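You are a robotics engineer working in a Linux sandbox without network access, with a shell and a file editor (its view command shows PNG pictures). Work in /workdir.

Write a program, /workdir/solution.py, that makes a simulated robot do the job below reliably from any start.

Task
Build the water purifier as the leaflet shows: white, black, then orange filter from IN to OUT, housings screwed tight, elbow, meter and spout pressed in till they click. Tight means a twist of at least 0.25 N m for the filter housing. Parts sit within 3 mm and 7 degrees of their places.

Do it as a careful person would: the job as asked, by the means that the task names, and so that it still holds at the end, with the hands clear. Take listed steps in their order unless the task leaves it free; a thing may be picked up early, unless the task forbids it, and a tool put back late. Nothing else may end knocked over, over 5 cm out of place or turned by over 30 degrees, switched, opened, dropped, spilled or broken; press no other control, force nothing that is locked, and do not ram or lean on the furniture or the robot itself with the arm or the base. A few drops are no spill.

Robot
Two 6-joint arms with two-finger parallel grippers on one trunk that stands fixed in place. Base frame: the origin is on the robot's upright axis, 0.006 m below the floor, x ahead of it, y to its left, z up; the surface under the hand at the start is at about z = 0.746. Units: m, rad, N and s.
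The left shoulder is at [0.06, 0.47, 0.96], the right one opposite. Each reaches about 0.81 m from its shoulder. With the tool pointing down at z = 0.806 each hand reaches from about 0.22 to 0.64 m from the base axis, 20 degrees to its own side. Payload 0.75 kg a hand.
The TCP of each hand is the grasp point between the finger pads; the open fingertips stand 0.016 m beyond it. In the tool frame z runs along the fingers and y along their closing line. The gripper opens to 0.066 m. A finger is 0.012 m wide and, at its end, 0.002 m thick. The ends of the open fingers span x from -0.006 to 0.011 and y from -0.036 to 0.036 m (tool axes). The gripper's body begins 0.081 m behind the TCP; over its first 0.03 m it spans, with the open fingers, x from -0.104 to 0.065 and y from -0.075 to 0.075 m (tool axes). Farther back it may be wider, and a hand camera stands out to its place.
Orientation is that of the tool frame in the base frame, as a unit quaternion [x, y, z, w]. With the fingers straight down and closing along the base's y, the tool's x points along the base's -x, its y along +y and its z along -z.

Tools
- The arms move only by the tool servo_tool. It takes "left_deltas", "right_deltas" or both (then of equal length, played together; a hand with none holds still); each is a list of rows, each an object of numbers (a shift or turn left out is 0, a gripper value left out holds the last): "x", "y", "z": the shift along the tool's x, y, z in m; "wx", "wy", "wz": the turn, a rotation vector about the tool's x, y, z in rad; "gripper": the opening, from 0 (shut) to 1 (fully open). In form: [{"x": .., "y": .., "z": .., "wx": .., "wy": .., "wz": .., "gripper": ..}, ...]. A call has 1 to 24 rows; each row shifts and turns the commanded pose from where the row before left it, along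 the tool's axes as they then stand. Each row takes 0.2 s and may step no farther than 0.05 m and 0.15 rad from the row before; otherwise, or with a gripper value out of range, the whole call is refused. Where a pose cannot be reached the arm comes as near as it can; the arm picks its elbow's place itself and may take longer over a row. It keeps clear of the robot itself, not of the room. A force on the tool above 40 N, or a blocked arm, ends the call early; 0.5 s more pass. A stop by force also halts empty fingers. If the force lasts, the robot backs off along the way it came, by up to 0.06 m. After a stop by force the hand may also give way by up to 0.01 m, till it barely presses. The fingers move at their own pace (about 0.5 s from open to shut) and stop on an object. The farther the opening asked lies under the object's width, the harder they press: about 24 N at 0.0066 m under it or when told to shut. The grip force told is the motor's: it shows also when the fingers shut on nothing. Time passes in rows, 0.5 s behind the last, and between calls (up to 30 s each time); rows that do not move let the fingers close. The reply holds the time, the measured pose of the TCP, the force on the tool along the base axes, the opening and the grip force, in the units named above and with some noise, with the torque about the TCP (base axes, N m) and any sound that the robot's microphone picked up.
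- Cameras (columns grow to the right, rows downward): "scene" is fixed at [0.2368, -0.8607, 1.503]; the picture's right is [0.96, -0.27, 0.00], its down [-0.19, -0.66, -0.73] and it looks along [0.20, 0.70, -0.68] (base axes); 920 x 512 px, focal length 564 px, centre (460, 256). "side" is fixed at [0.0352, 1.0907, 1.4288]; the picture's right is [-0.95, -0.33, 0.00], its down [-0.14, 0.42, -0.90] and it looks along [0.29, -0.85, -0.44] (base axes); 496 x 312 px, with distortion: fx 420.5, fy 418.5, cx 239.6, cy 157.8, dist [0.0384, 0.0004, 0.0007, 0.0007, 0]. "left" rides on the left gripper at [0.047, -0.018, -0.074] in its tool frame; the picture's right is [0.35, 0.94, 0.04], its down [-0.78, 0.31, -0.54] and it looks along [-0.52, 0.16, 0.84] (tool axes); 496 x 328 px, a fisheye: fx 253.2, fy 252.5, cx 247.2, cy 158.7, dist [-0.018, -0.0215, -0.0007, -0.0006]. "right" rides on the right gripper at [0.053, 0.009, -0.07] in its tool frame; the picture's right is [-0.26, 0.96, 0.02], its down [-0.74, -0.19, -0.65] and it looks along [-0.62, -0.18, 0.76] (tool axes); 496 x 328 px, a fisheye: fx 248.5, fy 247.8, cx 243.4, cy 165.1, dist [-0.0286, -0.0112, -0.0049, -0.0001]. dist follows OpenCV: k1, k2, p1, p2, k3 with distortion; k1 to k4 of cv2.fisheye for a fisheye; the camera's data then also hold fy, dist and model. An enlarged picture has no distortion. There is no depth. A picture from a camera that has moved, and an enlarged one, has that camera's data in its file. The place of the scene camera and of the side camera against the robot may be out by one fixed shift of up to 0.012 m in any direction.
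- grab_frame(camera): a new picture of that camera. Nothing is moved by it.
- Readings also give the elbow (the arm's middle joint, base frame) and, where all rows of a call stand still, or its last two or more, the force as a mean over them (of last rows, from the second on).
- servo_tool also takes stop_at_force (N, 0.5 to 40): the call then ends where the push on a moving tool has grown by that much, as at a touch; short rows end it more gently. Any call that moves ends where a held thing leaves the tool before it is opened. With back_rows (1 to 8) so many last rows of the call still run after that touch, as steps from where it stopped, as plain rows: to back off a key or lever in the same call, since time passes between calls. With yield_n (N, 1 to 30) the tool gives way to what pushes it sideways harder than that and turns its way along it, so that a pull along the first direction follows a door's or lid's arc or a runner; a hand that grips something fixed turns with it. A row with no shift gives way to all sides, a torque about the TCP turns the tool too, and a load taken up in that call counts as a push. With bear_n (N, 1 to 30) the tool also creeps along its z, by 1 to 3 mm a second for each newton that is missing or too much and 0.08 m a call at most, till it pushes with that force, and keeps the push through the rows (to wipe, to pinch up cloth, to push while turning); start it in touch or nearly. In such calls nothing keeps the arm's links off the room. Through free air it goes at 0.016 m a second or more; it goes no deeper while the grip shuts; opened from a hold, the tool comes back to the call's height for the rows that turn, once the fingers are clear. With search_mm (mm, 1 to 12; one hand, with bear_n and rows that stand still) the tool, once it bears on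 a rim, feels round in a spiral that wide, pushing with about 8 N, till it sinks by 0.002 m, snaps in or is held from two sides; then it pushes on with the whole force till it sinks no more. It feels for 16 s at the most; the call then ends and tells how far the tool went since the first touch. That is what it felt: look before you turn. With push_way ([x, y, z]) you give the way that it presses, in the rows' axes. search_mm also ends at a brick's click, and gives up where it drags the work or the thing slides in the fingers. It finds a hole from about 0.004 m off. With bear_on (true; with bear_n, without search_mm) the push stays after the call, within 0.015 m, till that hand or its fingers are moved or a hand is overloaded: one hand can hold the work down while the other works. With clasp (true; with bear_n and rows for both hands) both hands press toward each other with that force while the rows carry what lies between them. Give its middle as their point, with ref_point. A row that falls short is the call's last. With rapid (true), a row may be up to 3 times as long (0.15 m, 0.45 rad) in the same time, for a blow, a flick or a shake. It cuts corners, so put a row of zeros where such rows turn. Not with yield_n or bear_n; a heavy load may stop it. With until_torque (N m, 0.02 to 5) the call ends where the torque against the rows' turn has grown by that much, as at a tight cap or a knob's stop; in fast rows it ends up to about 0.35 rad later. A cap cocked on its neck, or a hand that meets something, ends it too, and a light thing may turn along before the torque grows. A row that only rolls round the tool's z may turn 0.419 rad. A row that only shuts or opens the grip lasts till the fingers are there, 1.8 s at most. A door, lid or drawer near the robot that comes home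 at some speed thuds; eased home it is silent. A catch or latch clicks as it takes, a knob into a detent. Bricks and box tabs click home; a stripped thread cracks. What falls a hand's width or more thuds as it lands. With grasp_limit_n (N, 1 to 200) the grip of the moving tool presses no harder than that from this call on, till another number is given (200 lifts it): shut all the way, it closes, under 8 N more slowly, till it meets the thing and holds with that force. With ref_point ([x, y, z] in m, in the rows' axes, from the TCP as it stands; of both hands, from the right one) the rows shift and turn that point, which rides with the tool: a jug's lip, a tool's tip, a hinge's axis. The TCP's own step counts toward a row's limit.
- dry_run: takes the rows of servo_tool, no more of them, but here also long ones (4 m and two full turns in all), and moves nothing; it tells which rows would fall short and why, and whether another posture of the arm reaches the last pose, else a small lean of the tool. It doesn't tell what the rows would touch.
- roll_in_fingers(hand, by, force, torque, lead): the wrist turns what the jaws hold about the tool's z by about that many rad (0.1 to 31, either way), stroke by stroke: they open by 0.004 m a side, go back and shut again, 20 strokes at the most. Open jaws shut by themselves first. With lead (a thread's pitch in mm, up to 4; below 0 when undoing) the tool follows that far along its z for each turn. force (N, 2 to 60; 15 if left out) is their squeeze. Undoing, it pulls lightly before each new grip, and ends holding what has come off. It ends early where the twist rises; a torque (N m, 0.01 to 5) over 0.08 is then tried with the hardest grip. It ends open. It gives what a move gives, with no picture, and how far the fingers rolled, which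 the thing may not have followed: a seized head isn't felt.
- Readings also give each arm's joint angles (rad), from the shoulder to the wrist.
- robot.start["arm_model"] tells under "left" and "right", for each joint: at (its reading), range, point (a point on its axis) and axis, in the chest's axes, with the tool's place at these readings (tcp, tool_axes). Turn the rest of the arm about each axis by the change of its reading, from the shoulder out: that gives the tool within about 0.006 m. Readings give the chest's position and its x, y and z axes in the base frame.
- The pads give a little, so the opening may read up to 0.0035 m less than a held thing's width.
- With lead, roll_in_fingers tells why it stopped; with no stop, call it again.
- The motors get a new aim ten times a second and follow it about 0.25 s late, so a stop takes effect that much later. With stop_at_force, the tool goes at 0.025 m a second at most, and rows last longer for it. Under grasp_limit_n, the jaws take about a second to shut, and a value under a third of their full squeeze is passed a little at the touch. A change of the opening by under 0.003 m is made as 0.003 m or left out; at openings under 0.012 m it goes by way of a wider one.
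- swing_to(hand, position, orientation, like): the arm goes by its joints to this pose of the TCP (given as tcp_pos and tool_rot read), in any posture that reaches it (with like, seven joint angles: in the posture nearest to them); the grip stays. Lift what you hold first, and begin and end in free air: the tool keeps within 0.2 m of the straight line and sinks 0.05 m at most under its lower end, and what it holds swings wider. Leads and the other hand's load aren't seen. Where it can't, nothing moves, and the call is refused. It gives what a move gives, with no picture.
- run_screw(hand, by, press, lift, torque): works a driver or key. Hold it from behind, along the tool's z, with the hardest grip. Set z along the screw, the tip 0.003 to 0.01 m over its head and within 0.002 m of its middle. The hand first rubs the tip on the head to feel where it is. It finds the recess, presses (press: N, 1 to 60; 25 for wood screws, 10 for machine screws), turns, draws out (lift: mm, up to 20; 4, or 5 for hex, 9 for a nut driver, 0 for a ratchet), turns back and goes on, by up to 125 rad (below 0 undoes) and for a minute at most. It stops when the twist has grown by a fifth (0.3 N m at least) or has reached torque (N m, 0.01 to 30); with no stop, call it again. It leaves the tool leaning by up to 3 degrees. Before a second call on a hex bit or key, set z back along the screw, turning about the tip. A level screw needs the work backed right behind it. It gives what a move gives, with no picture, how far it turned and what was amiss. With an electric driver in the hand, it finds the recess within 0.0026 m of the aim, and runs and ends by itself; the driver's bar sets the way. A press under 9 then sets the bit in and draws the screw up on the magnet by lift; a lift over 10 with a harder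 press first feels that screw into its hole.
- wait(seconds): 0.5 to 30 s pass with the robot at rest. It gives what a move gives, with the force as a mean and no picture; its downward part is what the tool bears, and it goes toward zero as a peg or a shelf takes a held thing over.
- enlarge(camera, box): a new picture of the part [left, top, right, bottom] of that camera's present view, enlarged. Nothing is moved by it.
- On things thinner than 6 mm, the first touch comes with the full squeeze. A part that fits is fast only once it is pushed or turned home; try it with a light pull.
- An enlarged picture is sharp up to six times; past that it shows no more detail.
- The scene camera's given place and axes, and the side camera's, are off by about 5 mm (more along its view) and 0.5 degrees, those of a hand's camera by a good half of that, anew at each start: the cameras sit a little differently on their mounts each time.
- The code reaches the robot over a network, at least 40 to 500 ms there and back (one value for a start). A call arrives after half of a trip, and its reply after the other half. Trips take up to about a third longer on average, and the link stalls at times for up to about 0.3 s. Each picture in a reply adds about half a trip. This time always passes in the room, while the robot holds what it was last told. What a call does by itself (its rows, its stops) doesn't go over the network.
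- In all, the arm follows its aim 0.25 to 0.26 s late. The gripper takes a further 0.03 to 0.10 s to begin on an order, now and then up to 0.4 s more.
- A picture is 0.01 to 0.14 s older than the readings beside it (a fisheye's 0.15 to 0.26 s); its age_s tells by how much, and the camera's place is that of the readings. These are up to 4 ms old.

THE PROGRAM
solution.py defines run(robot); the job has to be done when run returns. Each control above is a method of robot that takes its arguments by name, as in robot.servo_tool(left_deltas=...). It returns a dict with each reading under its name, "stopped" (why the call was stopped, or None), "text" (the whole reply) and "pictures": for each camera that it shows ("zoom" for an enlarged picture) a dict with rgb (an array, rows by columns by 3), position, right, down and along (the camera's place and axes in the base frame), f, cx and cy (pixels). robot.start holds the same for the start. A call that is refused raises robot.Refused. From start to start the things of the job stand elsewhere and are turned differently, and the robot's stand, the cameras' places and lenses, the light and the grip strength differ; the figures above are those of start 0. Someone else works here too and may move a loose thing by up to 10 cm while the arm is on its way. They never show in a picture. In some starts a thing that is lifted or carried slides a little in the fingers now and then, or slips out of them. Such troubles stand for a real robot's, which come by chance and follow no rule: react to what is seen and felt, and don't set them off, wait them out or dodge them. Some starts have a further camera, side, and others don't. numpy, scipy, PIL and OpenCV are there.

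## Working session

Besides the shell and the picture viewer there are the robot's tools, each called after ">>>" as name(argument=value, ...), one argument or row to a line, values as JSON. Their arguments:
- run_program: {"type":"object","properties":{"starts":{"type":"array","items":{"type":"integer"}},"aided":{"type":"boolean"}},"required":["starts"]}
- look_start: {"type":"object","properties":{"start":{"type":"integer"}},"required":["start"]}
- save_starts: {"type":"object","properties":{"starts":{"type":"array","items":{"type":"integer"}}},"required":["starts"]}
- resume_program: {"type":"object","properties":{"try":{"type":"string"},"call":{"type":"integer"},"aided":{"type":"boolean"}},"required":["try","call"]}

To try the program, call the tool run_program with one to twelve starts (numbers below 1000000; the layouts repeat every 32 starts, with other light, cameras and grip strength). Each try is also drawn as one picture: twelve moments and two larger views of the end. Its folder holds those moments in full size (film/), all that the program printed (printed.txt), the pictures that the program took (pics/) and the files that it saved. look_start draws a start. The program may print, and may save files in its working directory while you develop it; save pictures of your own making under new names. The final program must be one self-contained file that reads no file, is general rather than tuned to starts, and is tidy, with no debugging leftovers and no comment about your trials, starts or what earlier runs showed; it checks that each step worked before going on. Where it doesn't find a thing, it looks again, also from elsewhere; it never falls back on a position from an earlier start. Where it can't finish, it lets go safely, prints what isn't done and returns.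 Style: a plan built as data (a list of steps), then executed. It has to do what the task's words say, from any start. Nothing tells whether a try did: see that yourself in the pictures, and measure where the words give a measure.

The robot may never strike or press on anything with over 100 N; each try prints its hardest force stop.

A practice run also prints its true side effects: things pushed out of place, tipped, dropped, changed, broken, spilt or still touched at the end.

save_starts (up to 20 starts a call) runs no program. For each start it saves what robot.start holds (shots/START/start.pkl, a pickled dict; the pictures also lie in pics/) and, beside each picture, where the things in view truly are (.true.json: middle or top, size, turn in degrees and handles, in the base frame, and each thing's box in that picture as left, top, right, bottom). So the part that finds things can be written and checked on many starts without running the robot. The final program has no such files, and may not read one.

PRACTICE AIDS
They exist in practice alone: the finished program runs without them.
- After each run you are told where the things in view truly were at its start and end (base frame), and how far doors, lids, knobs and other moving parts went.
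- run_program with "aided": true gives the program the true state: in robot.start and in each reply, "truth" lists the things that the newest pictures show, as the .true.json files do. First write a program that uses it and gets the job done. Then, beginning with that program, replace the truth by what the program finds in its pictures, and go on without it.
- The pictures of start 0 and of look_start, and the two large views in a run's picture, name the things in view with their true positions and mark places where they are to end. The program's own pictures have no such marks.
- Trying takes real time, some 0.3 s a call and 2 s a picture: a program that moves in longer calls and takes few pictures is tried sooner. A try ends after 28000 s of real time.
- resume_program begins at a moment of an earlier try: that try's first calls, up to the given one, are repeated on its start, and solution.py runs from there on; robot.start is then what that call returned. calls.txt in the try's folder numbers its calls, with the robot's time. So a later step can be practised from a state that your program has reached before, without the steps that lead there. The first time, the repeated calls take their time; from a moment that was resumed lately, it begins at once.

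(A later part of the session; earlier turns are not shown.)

```bash
cd /workdir && ls -la . src tools && wc -l src/*.py tools/*.py
```

```text
.:
total 56
drwxr-xr-x  9 agent agent  4096 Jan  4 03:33 .
drwxr-xr-x 22 root  root   4096 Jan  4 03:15 ..
drwxr-xr-x  2 agent agent  4096 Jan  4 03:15 pics
drwxr-xr-x 14 agent agent  4096 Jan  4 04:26 runs
drwxr-xr-x 18 agent agent  4096 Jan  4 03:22 shots
-rw-r--r--  1 agent agent 13729 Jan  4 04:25 solution.py
drwxr-xr-x  2 agent agent  4096 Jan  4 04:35 src
drwxr-xr-x  3 agent agent  4096 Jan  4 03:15 start0
drwxr-xr-x  2 agent agent  4096 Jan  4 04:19 tools
drwxr-xr-x  2 agent agent  4096 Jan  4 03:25 v

src:
total 76
drwxr-xr-x 2 agent agent  4096 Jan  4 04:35 .
drwxr-xr-x 9 agent agent  4096 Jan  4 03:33 ..
-rw-r--r-- 1 agent agent  3326 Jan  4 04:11 a_geometry.py
-rw-r--r-- 1 agent agent  8475 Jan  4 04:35 b_shape.py
-rw-r--r-- 1 agent agent  8312 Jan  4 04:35 c_models.py
-rw-r--r-- 1 agent agent 12704 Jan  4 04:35 d_view.py
-rw-r--r-- 1 agent agent  8340 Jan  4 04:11 e_world.py
-rw-r--r-- 1 agent agent  3701 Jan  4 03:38 exp_base.py
-rw-r--r-- 1 agent agent  8098 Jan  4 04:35 f_arm.py

tools:
total 52
drwxr-xr-x 2 agent agent 4096 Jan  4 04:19 .
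drwxr-xr-x 9 agent agent 4096 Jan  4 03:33 ..
-rw-r--r-- 1 agent agent  762 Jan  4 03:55 armfit.py
-rw-r--r-- 1 agent agent 5859 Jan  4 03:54 ba.py
-rw-r--r-- 1 agent agent 1521 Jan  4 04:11 lib.py
-rw-r--r-- 1 agent agent 1449 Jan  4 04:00 models0.py
-rw-r--r-- 1 agent agent 5398 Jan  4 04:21 models1.py
-rw-r--r-- 1 agent agent  532 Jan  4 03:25 mont.py
-rw-r--r-- 1 agent agent 9352 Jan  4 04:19 replay.py
  126 src/a_geometry.py
  168 src/b_shape.py
  212 src/c_models.py
  217 src/d_view.py
  198 src/e_world.py
   67 src/exp_base.py
  152 src/f_arm.py
   13 tools/armfit.py
   94 tools/ba.py
   21 tools/lib.py
   25 tools/models0.py
   75 tools/models1.py
   12 tools/mont.py
  126 tools/replay.py
 1506 total
```

```bash
cd /workdir && cat src/a_geometry.py src/b_shape.py
```

```text
"""Builds the water purifier as its leaflet shows.

Known shapes are fitted to the edges in the pictures. One Kalman filter holds where the parts, the cameras and the
hands truly are, so that each grasp and each insertion is steered by what the hand's own camera sees.
"""
import functools
import heapq
import itertools
from collections import namedtuple

import cv2
import numpy as np
from scipy.spatial import ConvexHull
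from scipy.spatial.transform import Rotation

cv2.setNumThreads(1)

MM = 1e-3
DEG = np.pi / 180
X, Y, Z = np.eye(3)
HANDS = ("left", "right")


class Trouble(Exception):
    """A step did not work; it may be tried again."""


# ---------------------------------------------------------------------------------------------------- geometry

def unit(v):
    v = np.asarray(v, float)
    return v / (np.linalg.norm(v, axis=-1, keepdims=True) + 1e-12)


def norm(v):
    return float(np.linalg.norm(v))


def wrap(angle):
    return (angle + np.pi) % (2 * np.pi) - np.pi


def cross(a, b):
    return a[..., [1, 2, 0]] * b[..., [2, 0, 1]] - a[..., [2, 0, 1]] * b[..., [1, 2, 0]]


def skew(v):
    return np.array([[0, -v[2], v[1]], [v[2], 0, -v[0]], [-v[1], v[0], 0]])


def turn(vector):
    """Rotation matrix of a rotation vector."""
    return cv2.Rodrigues(np.asarray(vector, float))[0]


def turn_vector(matrix):
    return Rotation.from_matrix(matrix).as_rotvec()


def turn_onto(a, b):
    """The smallest rotation that takes direction a to direction b."""
    axis = cross(a, b)
    if norm(axis) < 1e-9:
        return np.eye(3) if a @ b > 0 else turn(np.pi * across(a)[0])
    return turn(unit(axis) * np.arctan2(norm(axis), a @ b))


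def across(axis):
    """Two unit vectors square to the axis and to each other."""
    u = unit(cross(Y if abs(axis[1]) < 0.9 else X, axis))
    return u, cross(axis, u)


def ring_of(centre, radius, axis, count):
    u, v = across(axis)
    angles = np.linspace(0, 2 * np.pi, count, endpoint=False)[:, None]
    return centre + radius * (np.cos(angles) * u + np.sin(angles) * v)


def angle_between(a, b):
    return float(np.arctan2(norm(cross(a, b)), a @ b))


def pose(position=(0, 0, 0), rotation=np.eye(3)):
    matrix = np.eye(4)
    matrix[:3, :3], matrix[:3, 3] = rotation, position
    return matrix


def inverse(frame):
    return pose(-frame[:3, :3].T @ frame[:3, 3], frame[:3, :3].T)


def apply(frame, points):
    return points @ frame[:3, :3].T + frame[:3, 3]


def shifted(frame, shift):
    return pose(frame[:3, 3] + shift, frame[:3, :3])


def nudged(frame, twist, pivot=None):
    """The frame shifted by twist[:3] and turned by twist[3:] about the pivot, which is its origin by default."""
    pivot = frame[:3, 3] if pivot is None else pivot
    rotation = turn(twist[3:])
    return pose(pivot + twist[:3] + rotation @ (frame[:3, 3] - pivot), rotation @ frame[:3, :3])


def twist_between(a, b):
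    return np.r_[b[:3, 3] - a[:3, 3], turn_vector(b[:3, :3] @ a[:3, :3].T)]


def lever(offset):
    """Takes a twist about one point to the same twist about a point that lies so far from it."""
    matrix = np.eye(6)
    matrix[:3, 3:] = -skew(offset)
    return matrix


def yaw_of(direction):
    return float(np.arctan2(direction[1], direction[0]))


def ramp(value, low, high):
    return np.clip((value - low) / (high - low), 0, 1)


# ------------------------------------------------------------------------------------------------------ shapes

# log(red / green), log(blue / green), the leeway of each, and the range of log(brightness)
COLOURS = {
    "any": (0.0, 0.0, 99, 99, 0.0, 9.0),
    "white": (0.02, -0.08, 0.14, 0.16, 4.7, 9.0),
    "grey": (0.02, -0.04, 0.14, 0.15, 4.45, 5.45),
    "black": (0.06, -0.08, 0.18, 0.18, 0.0, 4.15),
    "red": (0.72, -0.18, 0.24, 0.17, 4.2, 9.0),
    "orange": (0.36, -0.85, 0.22, 0.38, 3.7, 4.9),
    "yellow": (0.17, -1.0, 0.2, 0.42, 4.45, 9.0),
    "green": (-0.56, -0.43, 0.36, 0.26, 3.7, 9.0),
    "blue": (-0.42, 0.3, 0.33, 0.24, 3.8, 9.0),
    "purple": (0.38, 0.42, 0.3, 0.35, 3.8, 9.0),
    "wood": (0.13, -0.42, 0.17, 0.25, 4.4, 9.0),
}
COLOUR_NAMES = list(COLOURS)
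COLOUR_TABLE = np.array(list(COLOURS.values()), np.float32)


class Shape:
    """The form of a thing, given in mm: its edges, its solids and spots of its colours."""

    def __init__(self, spacing=2.0):
        self.spacing = spacing
        self.edges = np.zeros((0, 9))
        self.spots = np.zeros((0, 4))
        self.rods = np.zeros((0, 7))
        self.hulls = []
        self.colour = "any"

    def _add_edges(self, points, tangents, radius, pitch):
        extras = np.tile((radius * MM, pitch * MM, COLOUR_NAMES.index(self.colour)), (len(points), 1))
        self.edges = np.vstack([self.edges, np.c_[points * MM, unit(tangents), extras]])

    def _count(self, length, least=1):
        return max(least, int(length / self.spacing + 0.4321))

    def path(self, points, radius=0.0):
        """A sharp edge through the points or, with a radius, both outlines of a tube round them."""
        points = np.asarray(points, float)
        steps = np.diff(points, axis=0)
        for side in (radius, -radius) if radius else (0.0,):
            self._add_edges(points[:-1] + steps / 2, steps, side, np.linalg.norm(steps, axis=1).mean())

    def line(self, a, b, radius=0.0):
        self.path(np.linspace(a, b, self._count(norm(np.subtract(a, b))) + 1), radius)

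    def loop(self, corners, radius=0.0):
        for a, b in zip(corners, np.roll(corners, 1, axis=0)):
            self.line(a, b, radius)

    def circle(self, centre, radius, axis=Z, thickness=0.0):
        count = self._count(2 * np.pi * radius, 20)
        points = ring_of(centre, radius, axis, count)
        for side in (thickness, -thickness) if thickness else (0.0,):
            self._add_edges(points, cross(axis, points - centre), side, 2 * np.pi * radius / count)

    def rod(self, a, b, radius):
        self.rods = np.vstack([self.rods, np.r_[a, b, radius] * MM])

    def hull(self, corners):
        corners = np.asarray(corners, float) * MM
        self.hulls.append((corners, np.unique(ConvexHull(corners).equations.round(7), axis=0)))

    def paint(self, points):
        points = np.asarray(points, float) * MM
        if self.colour != "any":
            self.spots = np.vstack([self.spots, np.c_[points, np.full(len(points), COLOUR_NAMES.index(self.colour))]])

    def drum(self, radius, low, high, at=(0, 0, 0), axis=Z, rims=(True, True), painted=True):
        """A cylinder from low to high along the axis."""
        a, b = np.add(at, low * axis), np.add(at, high * axis)
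        self.rod(a, b, radius)
        self.line(a, b, radius)
        for end, sharp in zip((a, b), rims):
            if sharp:
                self.circle(end, radius, axis)
        if painted:
            for share in (0.5,) if high - low < 30 else (0.2, 0.5, 0.8):
                self.paint(ring_of(a + share * (b - a), radius, axis, 10))

    def face(self, radius, height, depth, at=(0, 0, 0), axis=Z, painted=0.6):
        """The round face that a chamfer of this depth leaves; it is painted at that share of its radius."""
        centre = np.add(at, height * axis)
        self.rod(centre - depth * axis, centre, radius)
        self.circle(centre, radius, axis)
        if painted:
            self.paint(ring_of(centre, painted * radius, axis, 6))

    def block(self, x, y, z):
        self.hull(list(itertools.product(x, y, z)))
        outline = [(x[0], y[0]), (x[1], y[0]), (x[1], y[1]), (x[0], y[1])]
        for height in z:
            self.loop([(*corner, height) for corner in outline])

    def pipe(self, points, radius):
        self.path(points, radius)
        for a, b in zip(points[:-1:2], points[2::2]):
            self.rod(a, b, radius - 0.3)

    def bounds(self):
        """The middle and the radius of a ball that holds the shape."""
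        points = np.vstack([self.edges[:, :3], self.rods[:, :3], self.rods[:, 3:6]] + [h[0] for h in self.hulls])
        pads = np.zeros(len(points))
        pads[:len(self.edges) + 2 * len(self.rods)] = np.r_[np.abs(self.edges[:, 6]), np.tile(self.rods[:, 6], 2)]
        middle = (points.min(0) + points.max(0)) / 2
        return middle, float((np.linalg.norm(points - middle, axis=1) + pads).max())

    def skin(self):
        """Points all over the round solids."""
        return np.vstack([ring_of(centre, rod[6], unit(rod[3:6] - rod[:3]), 12 if rod[6] > 4 * MM else 4)
                          for rod in self.rods
                          for centre in np.linspace(rod[:3], rod[3:6], 2 + int(norm(rod[3:6] - rod[:3]) / 0.02))])

    def hides(self, points, eye, margin=-0.35 * MM):
        """Which points the solids hide from the eye, all in the shape's frame."""
        rays = eye - points
        hidden = np.zeros(len(points), bool)
        with np.errstate(divide="ignore", invalid="ignore"):
            if len(self.rods):
                starts, spans, radii = self.rods[:, :3], self.rods[:, 3:6] - self.rods[:, :3], self.rods[:, 6]
                axes, lengths = unit(spans), np.linalg.norm(spans, axis=1)
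                height, climb = points @ axes.T - (starts * axes).sum(1), rays @ axes.T
                a = (rays ** 2).sum(1)[:, None] - climb ** 2 + 1e-14
                b = (points * rays).sum(1)[:, None] - rays @ starts.T - height * climb
                c = ((points ** 2).sum(1)[:, None] - 2 * points @ starts.T + (starts ** 2).sum(1) - height ** 2
                     - (radii + margin) ** 2)
                root = np.sqrt(b * b - a * c)
                slack = max(margin, -0.05 * MM)
                foot, top = (-slack - height) / climb, (lengths + slack - height) / climb
                enter = np.maximum(np.maximum((-b - root) / a, np.minimum(foot, top)), 0)
                leave = np.minimum(np.minimum((-b + root) / a, np.maximum(foot, top)), 1)
                hidden |= (enter < leave).any(1)
            for _, planes in self.hulls:
                climb = rays @ planes[:, :3].T
                crossing = (margin - planes[:, 3] - points @ planes[:, :3].T) / climb
                enter = np.where(climb < 0, crossing, 0).max(1)
                leave = np.where(climb >= 0, crossing, 1).min(1)
                hidden |= np.maximum(enter, 0) < np.minimum(leave, 1)
        return hidden

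    def outline(self, eye):
        """The edge points as they appear from the eye, in the shape's frame."""
        points, tangents, radii = self.edges[:, :3], self.edges[:, 3:6], self.edges[:, 6:7]
        toward = eye - points
        toward -= tangents * (toward * tangents).sum(1, keepdims=True)
        ratio = np.minimum(np.abs(radii) / (np.linalg.norm(toward, axis=1, keepdims=True) + 1e-9), 1)
        toward = unit(toward)
        return points + np.abs(radii) * ratio * toward + radii * np.sqrt(1 - ratio ** 2) * cross(tangents, toward)

    def distance(self, points):
        """How far each point lies from the solids, at the least; below zero inside them."""
        gaps = np.full(len(points), np.inf)
        if len(self.rods):
            middles, spans = (self.rods[:, :3] + self.rods[:, 3:6]) / 2, self.rods[:, 3:6] - self.rods[:, :3]
            axes = unit(spans)
            height = points @ axes.T - (middles * axes).sum(1)
            square = (points ** 2).sum(1)[:, None] - 2 * points @ middles.T + (middles ** 2).sum(1) - height ** 2
            out = np.sqrt(np.maximum(square, 0)) - self.rods[:, 6]
            up = np.abs(height) - np.linalg.norm(spans, axis=1) / 2
            gaps = np.where((out > 0) & (up > 0), np.hypot(out, up), np.maximum(out, up)).min(1)
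        for _, planes in self.hulls:
            gaps = np.minimum(gaps, (points @ planes[:, :3].T + planes[:, 3]).max(1))
        return gaps
```

```bash
cd /workdir && cat src/c_models.py
```

```text
def manifold_shape():
    """Its frame: at the foot of the middle boss, x away from the ports, y toward IN, z up."""
    shape, edge = Shape(3.0), 6.3
    shape.colour = "white"
    corners = [(-96.2, -143.7), (36.2, -143.7), (36.2, 143.7), (-96.2, 143.7)]
    levels = (-edge, edge - 30)
    for level in levels:
        shape.loop([(*corner, level) for corner in corners], edge)
    for corner in corners:
        shape.line((*corner, levels[0]), (*corner, levels[1]), edge)
    shape.hull([np.add((*corner, level), edge * unit(way)) for corner in corners for level in levels
                for way in itertools.product((-1, 0, 1), repeat=3) if any(way)])
    shape.paint([(x, y, 0) for x in (-32, 32) for y in (-130, -45, 45, 130)])
    for (x, y, top), colour in zip(PORTS.values(), ("green", "grey", "blue")):
        shape.colour = "white"
        shape.drum(13, 0, top - 4, (x, y, 0), rims=(True, False), painted=False)
        shape.colour = colour
        shape.drum(12, top - 4, top, (x, y, 0), painted=False)
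        shape.circle((x, y, top), 8.2)
        shape.paint(ring_of((x, y, top), 10, Z, 6))
    shape.colour = "grey"
    for y in BOSSES.values():
        shape.drum(24.5, 0, 14, (0, y, 0), painted=False)
        shape.drum(7, 14, 32, (0, y, 0), rims=(False, True), painted=False)
        shape.paint(ring_of((0, y, 14), 16, Z, 4))
    for end in (1, -1):
        shape.hull(list(itertools.product((-44, -16), (140 * end, 170 * end), (-30, -24))))
    return shape


def ring_shape():
    shape = Shape(3.0)
    shape.colour = "red"
    shape.circle((0, 0, 2.5), 27.3, Z, 2.6)
    centres = ring_of((0, 0, 2.5), 27.3, Z, 16)
    for a, b in zip(centres, np.roll(centres, 1, axis=0)):
        shape.rod(a, b, 2.2)
    shape.paint(centres + 2 * Z)
    return shape


def filter_shape(colour):
    shape = Shape(2.5)
    shape.colour = colour
    shape.drum(19, 6, 89, rims=(False, False))
    shape.colour = "grey"
    for low, end in ((0, 0), (89, 95)):
        shape.drum(19.5, low, low + 6, painted=False)
        shape.circle((0, 0, end), 8.5)
        shape.paint(ring_of((0, 0, end), 14, Z, 6))
    return shape


def plug_shape():
    shape = Shape(2.0)
    shape.colour = "yellow"
    shape.drum(7.1, 0, 8.5, rims=(True, False), painted=False)
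    shape.drum(12, 8.5, 16)
    shape.rod((0, 0, 16), (0, 0, 17), 11)
    shape.paint(np.vstack([ring_of((0, 0, 17), 7, Z, 6), ring_of((0, 0, 0), 4, Z, 3)]))
    return shape


def insert_shape(side_colour, end_colour):
    shape = Shape(1.5)
    shape.colour = side_colour
    shape.drum(6.1, 1, 17)
    shape.colour = end_colour
    shape.face(5.2, 18, 1)
    shape.face(5.2, 0, 1, axis=-Z)
    return shape


def meter_shape():
    shape = Shape(2.0)
    shape.colour = "orange"
    shape.drum(6, 0, 17, rims=(True, False))
    shape.drum(9.3, 17, 27.2, rims=(True, False), painted=False)
    shape.colour = "black"
    shape.drum(19, 27.2, 40.3)
    shape.colour = "white"
    shape.face(16.5, 41.7, 1.4)
    return shape


def bend(radius, height, angle, count):
    angles = np.linspace(0, angle, count)
    return np.c_[radius * (1 - np.cos(angles)), 0 * angles, height + radius * np.sin(angles)]


def elbow_shape():
    shape = Shape(2.0)
    shape.colour = "green"
    shape.drum(6.1, 0, 16.8, rims=(True, False))
    shape.drum(9.5, 16.8, 23.8)
    shape.drum(8.5, 23.8, 32.2, rims=(False, False))
    shape.pipe(bend(8.5, 32.2, np.pi / 2, 9), 8.5)
    shape.drum(8.5, 8.5, 20.3, (0, 0, 40.7), X, rims=(False, True))
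    shape.colour = "white"
    shape.drum(7, 20.3, 24.4, (0, 0, 40.7), X, rims=(False, True))
    return shape


def spout_shape():
    shape = Shape(2.5)
    shape.drum(6, 0, 16, rims=(True, False))
    shape.drum(9.5, 16, 23)
    shape.drum(5.9, 23, 83.2, rims=(False, False))
    shape.pipe(bend(24.9, 83.2, np.pi, 25), 5.9)
    shape.drum(5.9, 68.2, 83.2, (49.8, 0, 0), rims=(True, False))
    return shape


def housing_shape():
    shape = Shape(3.5)
    shape.drum(28.5, 16, 100, rims=(False, False))
    shape.colour = "blue"
    shape.drum(29.4, 0, 16)
    shape.circle((0, 0, 0), 26.4)
    shape.drum(29.3, 100, 120)
    shape.face(26.3, 123, 3)
    return shape


def holder_shape():
    shape = Shape(3.0)
    shape.colour = "wood"
    shape.block((-22, 22), (-85, 85), (0, 5))
    for y in HOLDER_SOCKETS:
        shape.drum(13, 5, 23, (0, y, 0), painted=False)
        shape.circle((0, y, 23), 6.5)
        shape.paint(ring_of((0, y, 23), 9.5, Z, 4))
    return shape


def rack_shape():
    shape = Shape(5.0)
    shape.colour = "wood"
    shape.block((-30, 30), (-125, 125), (0, 4.5))
    for x in (-14, 14):
        shape.block((x - 3.8, x + 3.8), (-125, 125), (4.5, RACK_HEIGHT))
        shape.paint([(x, y, RACK_HEIGHT) for y in (-90, -45, 0, 45, 90)])
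    return shape


def leaflet_shape():
    """The board leans back from its foot, which lies along y."""
    shape, up = Shape(12.0), np.array([np.sin(30 * DEG), 0, np.cos(30 * DEG)])
    shape.colour = "white"
    corners = [y * Y + rise * up + 3 * Z for y, rise in ((-210, 0), (210, 0), (210, 297), (-210, 297))]
    shape.loop(corners)
    shape.hull(corners + [(150, y, 0) for y in (-170, 170)])
    shape.paint([y * Y + rise * up + 4 * Z for y, rise in itertools.product((-202, 202), (20, 100, 180, 280))])
    return shape


def fingers_shape(opening):
    """Both fingers in the tool's frame, at an opening in mm."""
    shape = Shape(1.5)
    shape.colour = "black"
    for side in (1, -1):
        corners = (FINGER + (0, opening / 2, 0)) * (1, side, 1)
        for a, b in ((0, 1), (1, 4), (2, 5)):
            shape.line(corners[a], corners[b])
        shape.hull(corners)
        shape.paint((np.array([(3, 1.2, 5), (0, 2.2, -5), (6, 2.2, -5)]) + (0, opening / 2, 0)) * (1, side, 1))
    return shape


BOSSES = {"white": 90, "black": 0, "orange": -90}
PORTS = {"IN": (-78, 125, 38), "METER": (-78, 45, 20), "OUT": (-78, -125, 38)}
HOLDER_SOCKETS = (-60, 0, 60)
RACK_HEIGHT = 13.8
MANIFOLD_HEIGHT = 30
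# Corners of a finger, with y counted outward from half the opening.
FINGER = np.array([(8.45, 0, 16.3), (-1.55, 0, 16.3), (8.45, 1.4, 16.3), (-1.55, 1.4, 16.3), (-18.3, 4.7, -29.7),
                   (14.5, 15.3, -14.7), (19.6, 7, -40), (19, 26, -40), (-21, 6, -40), (-21, 14, -40)])

# A place for the fingers: the point between the pads (mm), the width there, how far that point lies from the
# fingertips, and the way that the fingers close in the part's frame, or None for any way across its axis.
Grip = namedtuple("Grip", "point width bite closing", defaults=(None,))
# A kind of thing: what points down as it stands or lies on the table, the likeliest first.
Kind = namedtuple("Kind", "shape downs grips round", defaults=((-Z,), (), False))

FILTER_GRIPS = (Grip((0, 0, 83), 38.5, 10), Grip((0, 0, 65), 38, 10))
INSERT_GRIPS = (Grip((0, 0, 13.5), 12, 4),)
KINDS = {
    "manifold": Kind(manifold_shape()),
    "leaflet": Kind(leaflet_shape()),
    "holder": Kind(holder_shape()),
    "rack": Kind(rack_shape()),
    "ring": Kind(ring_shape(), (-Z,), (Grip((0, 0, 3.5), 59.5, 3),), True),
    **{f"{colour} filter": Kind(filter_shape(colour), (-Z, X), FILTER_GRIPS, True) for colour in BOSSES},
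    "plug": Kind(plug_shape(), (-Z, Z, X - 0.55 * Z, X), (Grip((0, 0, 14), 24, 3),), True),
    "housing": Kind(housing_shape(), (X, -Z, Z), (Grip((0, 0, 110), 58.6, 10), Grip((0, 0, 85), 57, 10)), True),
    "strainer": Kind(insert_shape("any", "grey"), (-Z, X), INSERT_GRIPS, True),
    "restrictor": Kind(insert_shape("purple", "purple"), (-Z, X), INSERT_GRIPS, True),
    "meter": Kind(meter_shape(), (-Z, Z, X - 0.48 * Z), (Grip((0, 0, 34), 38, 7),), True),
    "elbow": Kind(elbow_shape(), (Y - 0.05 * Z, -Y - 0.05 * Z), (Grip((8, 0, 37), 33, 6, X), Grip((0, 0, 32), 17, 6, Y))),
    "spout": Kind(spout_shape(), (Y, -Y), (Grip((0, 0, 78), 11.8, 8), Grip((0, 0, 42), 11.8, 8))),
}


def resting(shape, down):
    """The pose of a shape that rests on the plane z = 0 with its middle over the origin."""
    rotation = turn_onto(unit(down), -Z)
    middle = rotation @ shape.bounds[0] * (abs(down[2]) < 1)
    lowest = min([(corners @ rotation[2]).min() for corners, _ in shape.hulls] or [(shape.skin @ rotation[2]).min()])
    return pose((-middle[0], -middle[1], -lowest), rotation)
```

View /workdir/v/a.png

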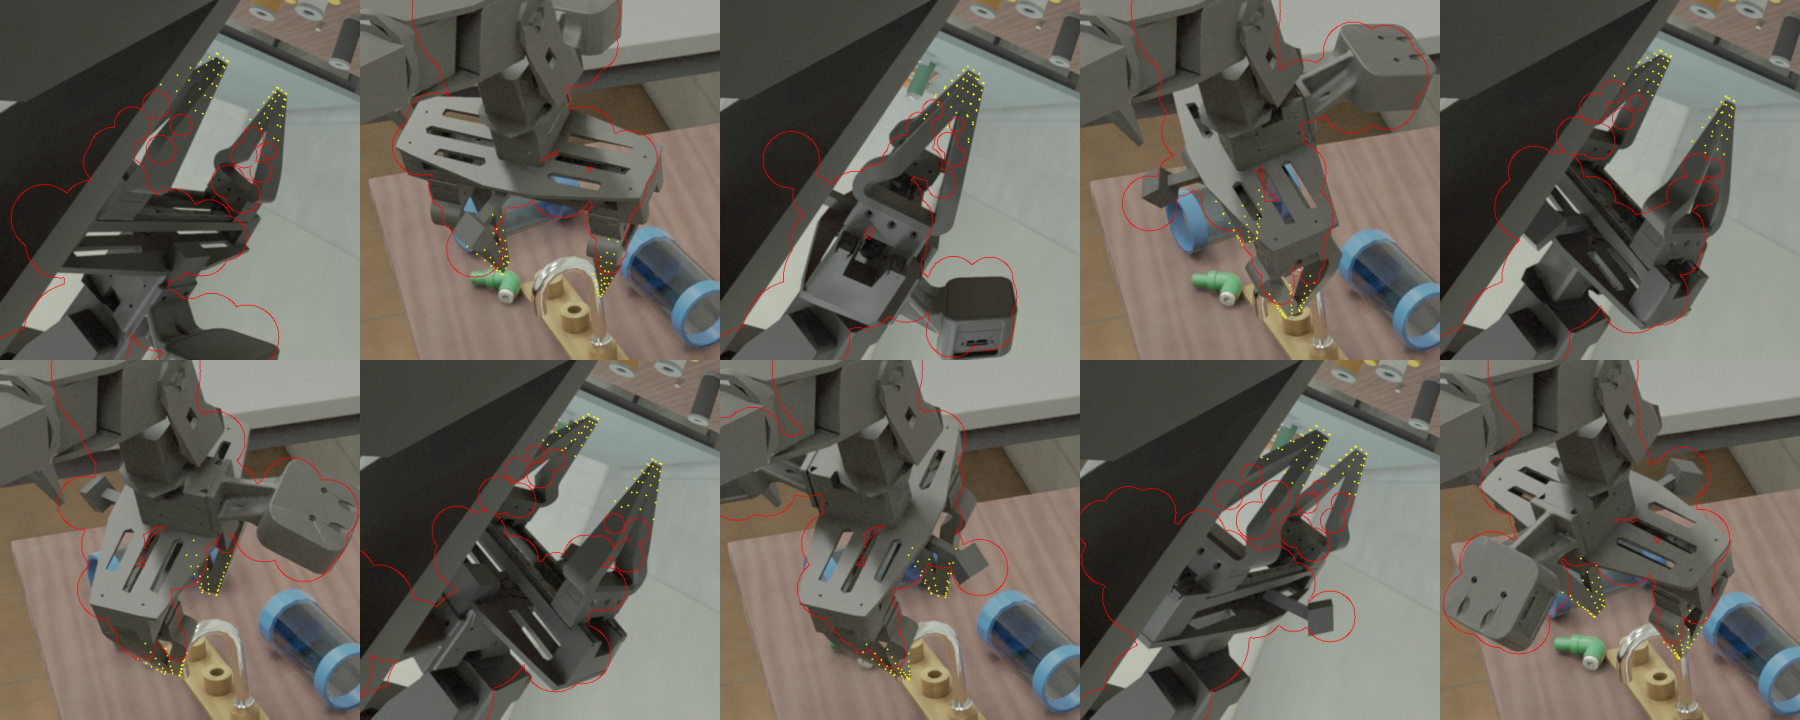

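```bash
cd /workdir && cat src/d_view.py
```

```text
# ---------------------------------------------------------------------------------------------------- pictures

CONTRASTS = np.array([[0.33, 0.34, 0.33], [1, -1, 0], [0.5, 0.5, -1]], np.float32).T
Sight = namedtuple("Sight", "points pixels normals weights colours spots spot_colours share")
Fit = namedtuple("Fit", "pose information pull edge_share colour_share seen_share extent")


def likeness(rgb, colour):
    """How well, from 0 to 1, the pixels match the colour, which is a row of the colour table."""
    logs = np.log(np.maximum(rgb, 0) + 12)
    bright = np.log(np.maximum(rgb @ CONTRASTS[:, 0], 0) + 12)
    off = (((logs[..., 0] - logs[..., 1] - colour[..., 0]) / colour[..., 2]) ** 2
           + ((logs[..., 2] - logs[..., 1] - colour[..., 1]) / colour[..., 3]) ** 2
           + (np.maximum(np.maximum(colour[..., 4] - bright, bright - colour[..., 5]), 0) / 0.25) ** 2)
    return 1 / (1 + off * off)


def sample(image, pixels, border=cv2.BORDER_CONSTANT, method=cv2.INTER_LINEAR):
    return cv2.remap(image, np.clip(pixels, -9, 9999).astype(np.float32), None, method, borderMode=border)


def picture_pose(picture):
    u, _, vt = np.linalg.svd(np.c_[picture["right"], picture["down"], picture["along"]])
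    return pose(picture["position"], u @ vt)


class View:
    """A picture without distortion. Its poses and points are in the frame of its camera."""

    def __init__(self, picture, camera):
        self.camera = camera
        self.image = cv2.GaussianBlur(picture["rgb"].astype(np.float32), (0, 0), 0.7)
        self.size = np.array(self.image.shape[1::-1])
        self.focal = picture["f"]
        self.centre = np.array([picture["cx"], picture["cy"]]) - 0.5
        self.layers = {}

    def project(self, points):
        return points[..., :2] * (self.focal / np.maximum(points[..., 2:], MM)) + self.centre

    def shows(self, points, border=4):
        pixels = self.project(points)
        return (points[..., 2] > 0.02) & (pixels > border).all(-1) & (pixels < self.size - 1 - border).all(-1)

    def layer(self, name, shrink):
        """The picture, its edge directions or its likeness to a colour, made smaller by that factor."""
        if (name, shrink) not in self.layers:
            if name == "image":
                layer = cv2.resize(self.image, None, fx=1 / shrink, fy=1 / shrink, interpolation=cv2.INTER_AREA)
            elif name == "edges":
                mixed = cv2.transform(self.layer("image", shrink), CONTRASTS.T)
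                dx, dy = (cv2.Sobel(mixed, -1, *order, scale=0.25) for order in ((1, 0), (0, 1)))
                ones = np.ones((1, 3))
                a, b = cv2.transform(dx * dx - dy * dy, ones), cv2.transform(2 * dx * dy, ones)
                scale = 1 / (cv2.magnitude(a, b) + (0.09 * (mixed[..., 0] + 40)) ** 2)
                layer = cv2.GaussianBlur(cv2.merge([a * scale, b * scale]), (0, 0), 0.8)
            else:
                layer = likeness(self.layer("image", shrink), COLOUR_TABLE[name])
            self.layers[name, shrink] = layer
        return self.layers[name, shrink]

    def sight(self, shape, place, screens=()):
        """What shows of the shape at that place, behind the screens, which are pairs of a shape and its place."""
        eye = inverse(place)[:3, 3]
        local = np.vstack([shape.outline(eye), shape.spots[:, :3]])
        points, count = apply(place, local), len(shape.edges)
        facing = ~shape.hides(local, eye)
        seen = facing & self.shows(points)
        for screen, screen_place in screens:
            back = inverse(screen_place)
            seen[seen] = ~screen.hides(apply(back, points[seen]), back[:3, 3], MM)
        spots, points = points[count:][seen[count:]], points[:count]
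        pixels = self.project(points)
        strides = self.project(points + shape.edges[:, 3:6] @ place[:3, :3].T * shape.edges[:, 7:8]) - pixels
        lengths = np.linalg.norm(strides, axis=1)
        normals, keep = unit(strides)[:, ::-1] * (-1, 1), seen[:count]
        return Sight(points[keep], pixels[keep], normals[keep], np.minimum(lengths[keep] / 4, 1),
                     shape.edges[keep, 8].astype(int), spots, shape.spots[seen[count:], 3].astype(int),
                     keep.sum() / max(facing[:count].sum(), 1))

    def _read(self, name, shrink, points, shifts):
        pixels = self.project(points.astype(np.float32) + shifts.astype(np.float32)[:, None])
        return sample(self.layer(name, shrink), (pixels + 0.5) / shrink - 0.5)

    def colour_scores(self, sight, shifts, shrink=1):
        """How well the colours of the sight match the picture after each of the shifts."""
        shares = []
        for colour in np.unique(sight.spot_colours):
            spots = sight.spots[sight.spot_colours == colour]
            shares.append(self._read(colour, shrink, spots[::1 + len(spots) // 12], shifts).mean(1))
        return np.mean(shares, axis=0) if shares else np.full(len(shifts), 0.7)

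    def search(self, sight, shifts, step, least_colour=0.0):
        """How well the sight matches the picture after each of the shifts, which lie a step apart."""
        scores = np.zeros(len(shifts))
        if len(sight.points) < 10:
            return scores
        shrink = 2 ** (max(0, round(2 * np.log2(step * self.focal / sight.points[:, 2].mean() / 1.5))) / 2)
        colours = self.colour_scores(sight, shifts, shrink)
        likely = np.flatnonzero(colours >= least_colour)
        if len(likely):
            some = slice(None, None, 1 + len(sight.points) // 120)
            (x, y), weights = sight.normals[some].T, sight.weights[some]
            edges = self._read("edges", shrink, sight.points[some], shifts[likely])
            match = np.maximum(edges[..., 0] * (x * x - y * y) + edges[..., 1] * (2 * x * y), -0.1)
            scores[likely] = match @ weights / weights.sum() * (0.3 + 0.7 * colours[likely])
        return scores

    def match(self, sight, spread):
        """For each edge point, how far along its normal the best edge of the picture lies, and how clear that is."""
        steps = np.arange(-np.ceil(2 * spread) - 3, np.ceil(2 * spread) + 3.1, 0.5)
        lines = sight.pixels[:, None] + sight.normals[:, None] * steps[:, None]
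        along = (sight.normals[:, ::-1] * (1, -1))[:, None]
        profiles = sum(sample(self.image, lines + k * along, cv2.BORDER_REPLICATE, cv2.INTER_CUBIC)
                       for k in (-1, 0, 1)) / 3
        slope = np.linalg.norm((profiles[:, 4:] - profiles[:, :-4]) @ CONTRASTS, axis=2)
        before, here, after = slope[:, :-2], slope[:, 1:-1], slope[:, 2:]
        contrast = here / (profiles[:, 3:-3] @ CONTRASTS[:, 0] + 40)
        alike = likeness(profiles, COLOUR_TABLE[sight.colours][:, None])
        bounding = 0.35 + 0.4 * np.abs(alike[:, 6:] - alike[:, :-6]) + 0.25 * np.maximum(alike[:, 6:], alike[:, :-6])
        clear = ((here >= before) & (here > after) & (contrast > 0.03)) * contrast / (contrast + 0.1) * bounding
        best = (np.arange(len(clear)), (clear * np.exp(-0.5 * (steps[3:-3] / spread) ** 2)).argmax(1))
        bend = np.minimum(before[best] - 2 * here[best] + after[best], -1e-6)
        return steps[3:-3][best[1]] + np.clip(0.25 * (before[best] - after[best]) / bend, -0.5, 0.5), clear[best]

    def slopes(self, sight, pivot):
        """How each edge point moves along its normal with a twist about the pivot."""
        points = sight.points
        rates = np.c_[sight.normals, -(sight.normals * points[:, :2]).sum(1) / points[:, 2]]
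        rates *= self.focal / points[:, 2:]
        return np.c_[rates, cross(points - pivot, rates)]

    def fit(self, shape, place, expected, doubt, screens=(), reach=2 * MM):
        """Draws the shape from the place onto the edges within reach; the expected place and its doubt restrain it."""
        restraint = np.linalg.inv(doubt + np.diag(np.square([0.3 * MM] * 3 + [0.3 * DEG] * 3)))
        sight = self.sight(shape, place, screens)
        if len(sight.points) < 12:
            return None
        scale = self.focal / np.median(sight.points[:, 2])
        noise = np.hypot(0.4, 0.15 * MM * scale)
        for spread in np.geomspace(np.clip(reach * scale, 2.5, 12), 1.0 + noise / 2, 5):
            offsets, clear = self.match(sight, spread)
            slopes, twist, gone = self.slopes(sight, place[:3, 3]), np.zeros(6), twist_between(expected, place)
            for _ in range(3):
                weights = clear * sight.weights / (1 + ((offsets - slopes @ twist) / (0.6 * spread)) ** 2) ** 1.5
                weights *= 30 / max(weights.sum(), 8) / noise ** 2
                information = slopes.T @ (slopes * weights[:, None])
                twist = np.linalg.solve(information + restraint, slopes.T @ (weights * offsets) - restraint @ gone)
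            offsets = offsets - slopes @ twist
            share = sight.weights @ ((clear > 0.1) & (np.abs(offsets) < 0.6 + noise)) / sight.weights.sum()
            place = nudged(place, twist)
            sight = self.sight(shape, place, screens)
            if len(sight.points) < 12:
                return None
        spots = sample(self.image, self.project(sight.spots)[None])[0] if len(sight.spots) else np.zeros((0, 3))
        alike = likeness(spots, COLOUR_TABLE[sight.spot_colours])
        colours = [alike[sight.spot_colours == colour].mean() for colour in np.unique(sight.spot_colours)]
        return Fit(place, information, slopes.T @ (weights * offsets), share, np.mean(colours) if colours else 0.7,
                   sight.share, 2 * norm(sight.pixels.std(0)) / scale)

    def find(self, shape, expected, doubt, screens=()):
        """The best fit of the shape within the doubt of the expected place, if any."""
        sight = self.sight(shape, expected, screens)
        if len(sight.points) < 12:
            return None
        middle = sight.points.mean(0)
        scale = self.focal / middle[2]
        extent = norm(sight.pixels.std(0)) / scale
        slopes = self.slopes(sight, middle) / scale
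        moves = slopes.T @ slopes / len(slopes)
        bends = moves[3:, 3:] - moves[3:, :2] @ np.linalg.solve(moves[:2, :2] + 1e-4 * np.eye(2), moves[:2, 3:])
        root = np.linalg.cholesky(doubt[3:, 3:] + 1e-10 * np.eye(3))
        strengths, ways = np.linalg.eigh(root.T @ bends @ root)
        blur, widest = np.sqrt(np.maximum(strengths[1:], 0)) * 2
        blur = max(blur, 2 / scale, widest / 5)
        swing = doubt[:, 3:] @ np.linalg.solve(root.T, ways[:, 2])
        turns = int(1.3 * widest / blur)
        narrow = doubt - np.outer(swing, swing) * (1 - 1 / (1 + 2 * turns) ** 2)
        arm = lever(middle - expected[:3, 3])[:3]
        shifts, odds, step = shift_grid(arm @ narrow @ arm.T, middle, extent, max(1.5 / scale, 0.4 * MM, blur / 2))
        guesses, scores = [], []
        for sigmas in np.arange(-turns, turns + 1) * 2 * blur / max(widest, 1e-9):
            place = nudged(expected, swing * sigmas)
            found = self.search(self.sight(shape, place, screens) if sigmas else sight, shifts, step)
            found *= 1 - 0.02 * (odds + sigmas ** 2)
            for i in peaks(shifts, found, 3 * step + blur, 2, 0):
                guesses.append(shifted(place, shifts[i]))
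                scores.append(found[i])
        fits = [self.fit(shape, guesses[i], expected, doubt, screens, step + blur)
                for i in np.argsort(scores)[::-1][:3] if scores[i] > 0.8 * max(scores)]
        return max(filter(None, fits), key=quality, default=None)


def shift_grid(covariance, middle, extent, finest):
    """Shifts that fill the doubt of a thing's place in the camera, their squared sigmas, and their step."""
    squash = np.diag([1, 1, extent / norm(middle)]) @ turn_onto(Z, unit(middle)).T
    variances, ways = np.linalg.eigh(squash @ covariance @ squash.T)
    widths = 3 * np.sqrt(np.maximum(variances, 1e-12))
    step = max(finest, np.sqrt(widths[1] * widths[2]) / 20, np.prod(widths) ** (1 / 3) / 7)
    lines = [np.arange(-count, count + 1) * step for count in np.round(widths / step).astype(int)]
    cells = np.stack(np.meshgrid(*lines), -1).reshape(-1, 3)
    odds = np.sum((3 * cells / (widths + step)) ** 2, axis=1)
    return cells[odds <= 9] @ ways.T @ np.linalg.inv(squash).T, odds[odds <= 9], step


def quality(fit):
    return fit.edge_share * (0.5 + 0.5 * fit.colour_share)


def peaks(places, scores, apart, count, least):
    """The indices of the best scores whose places lie apart."""
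    scores, best = np.array(scores, float), []
    while len(best) < count and len(scores) and scores.max() >= least:
        best.append(scores.argmax())
        scores[np.linalg.norm(places - places[best[-1]], axis=1) < apart] = -np.inf
    return best
```

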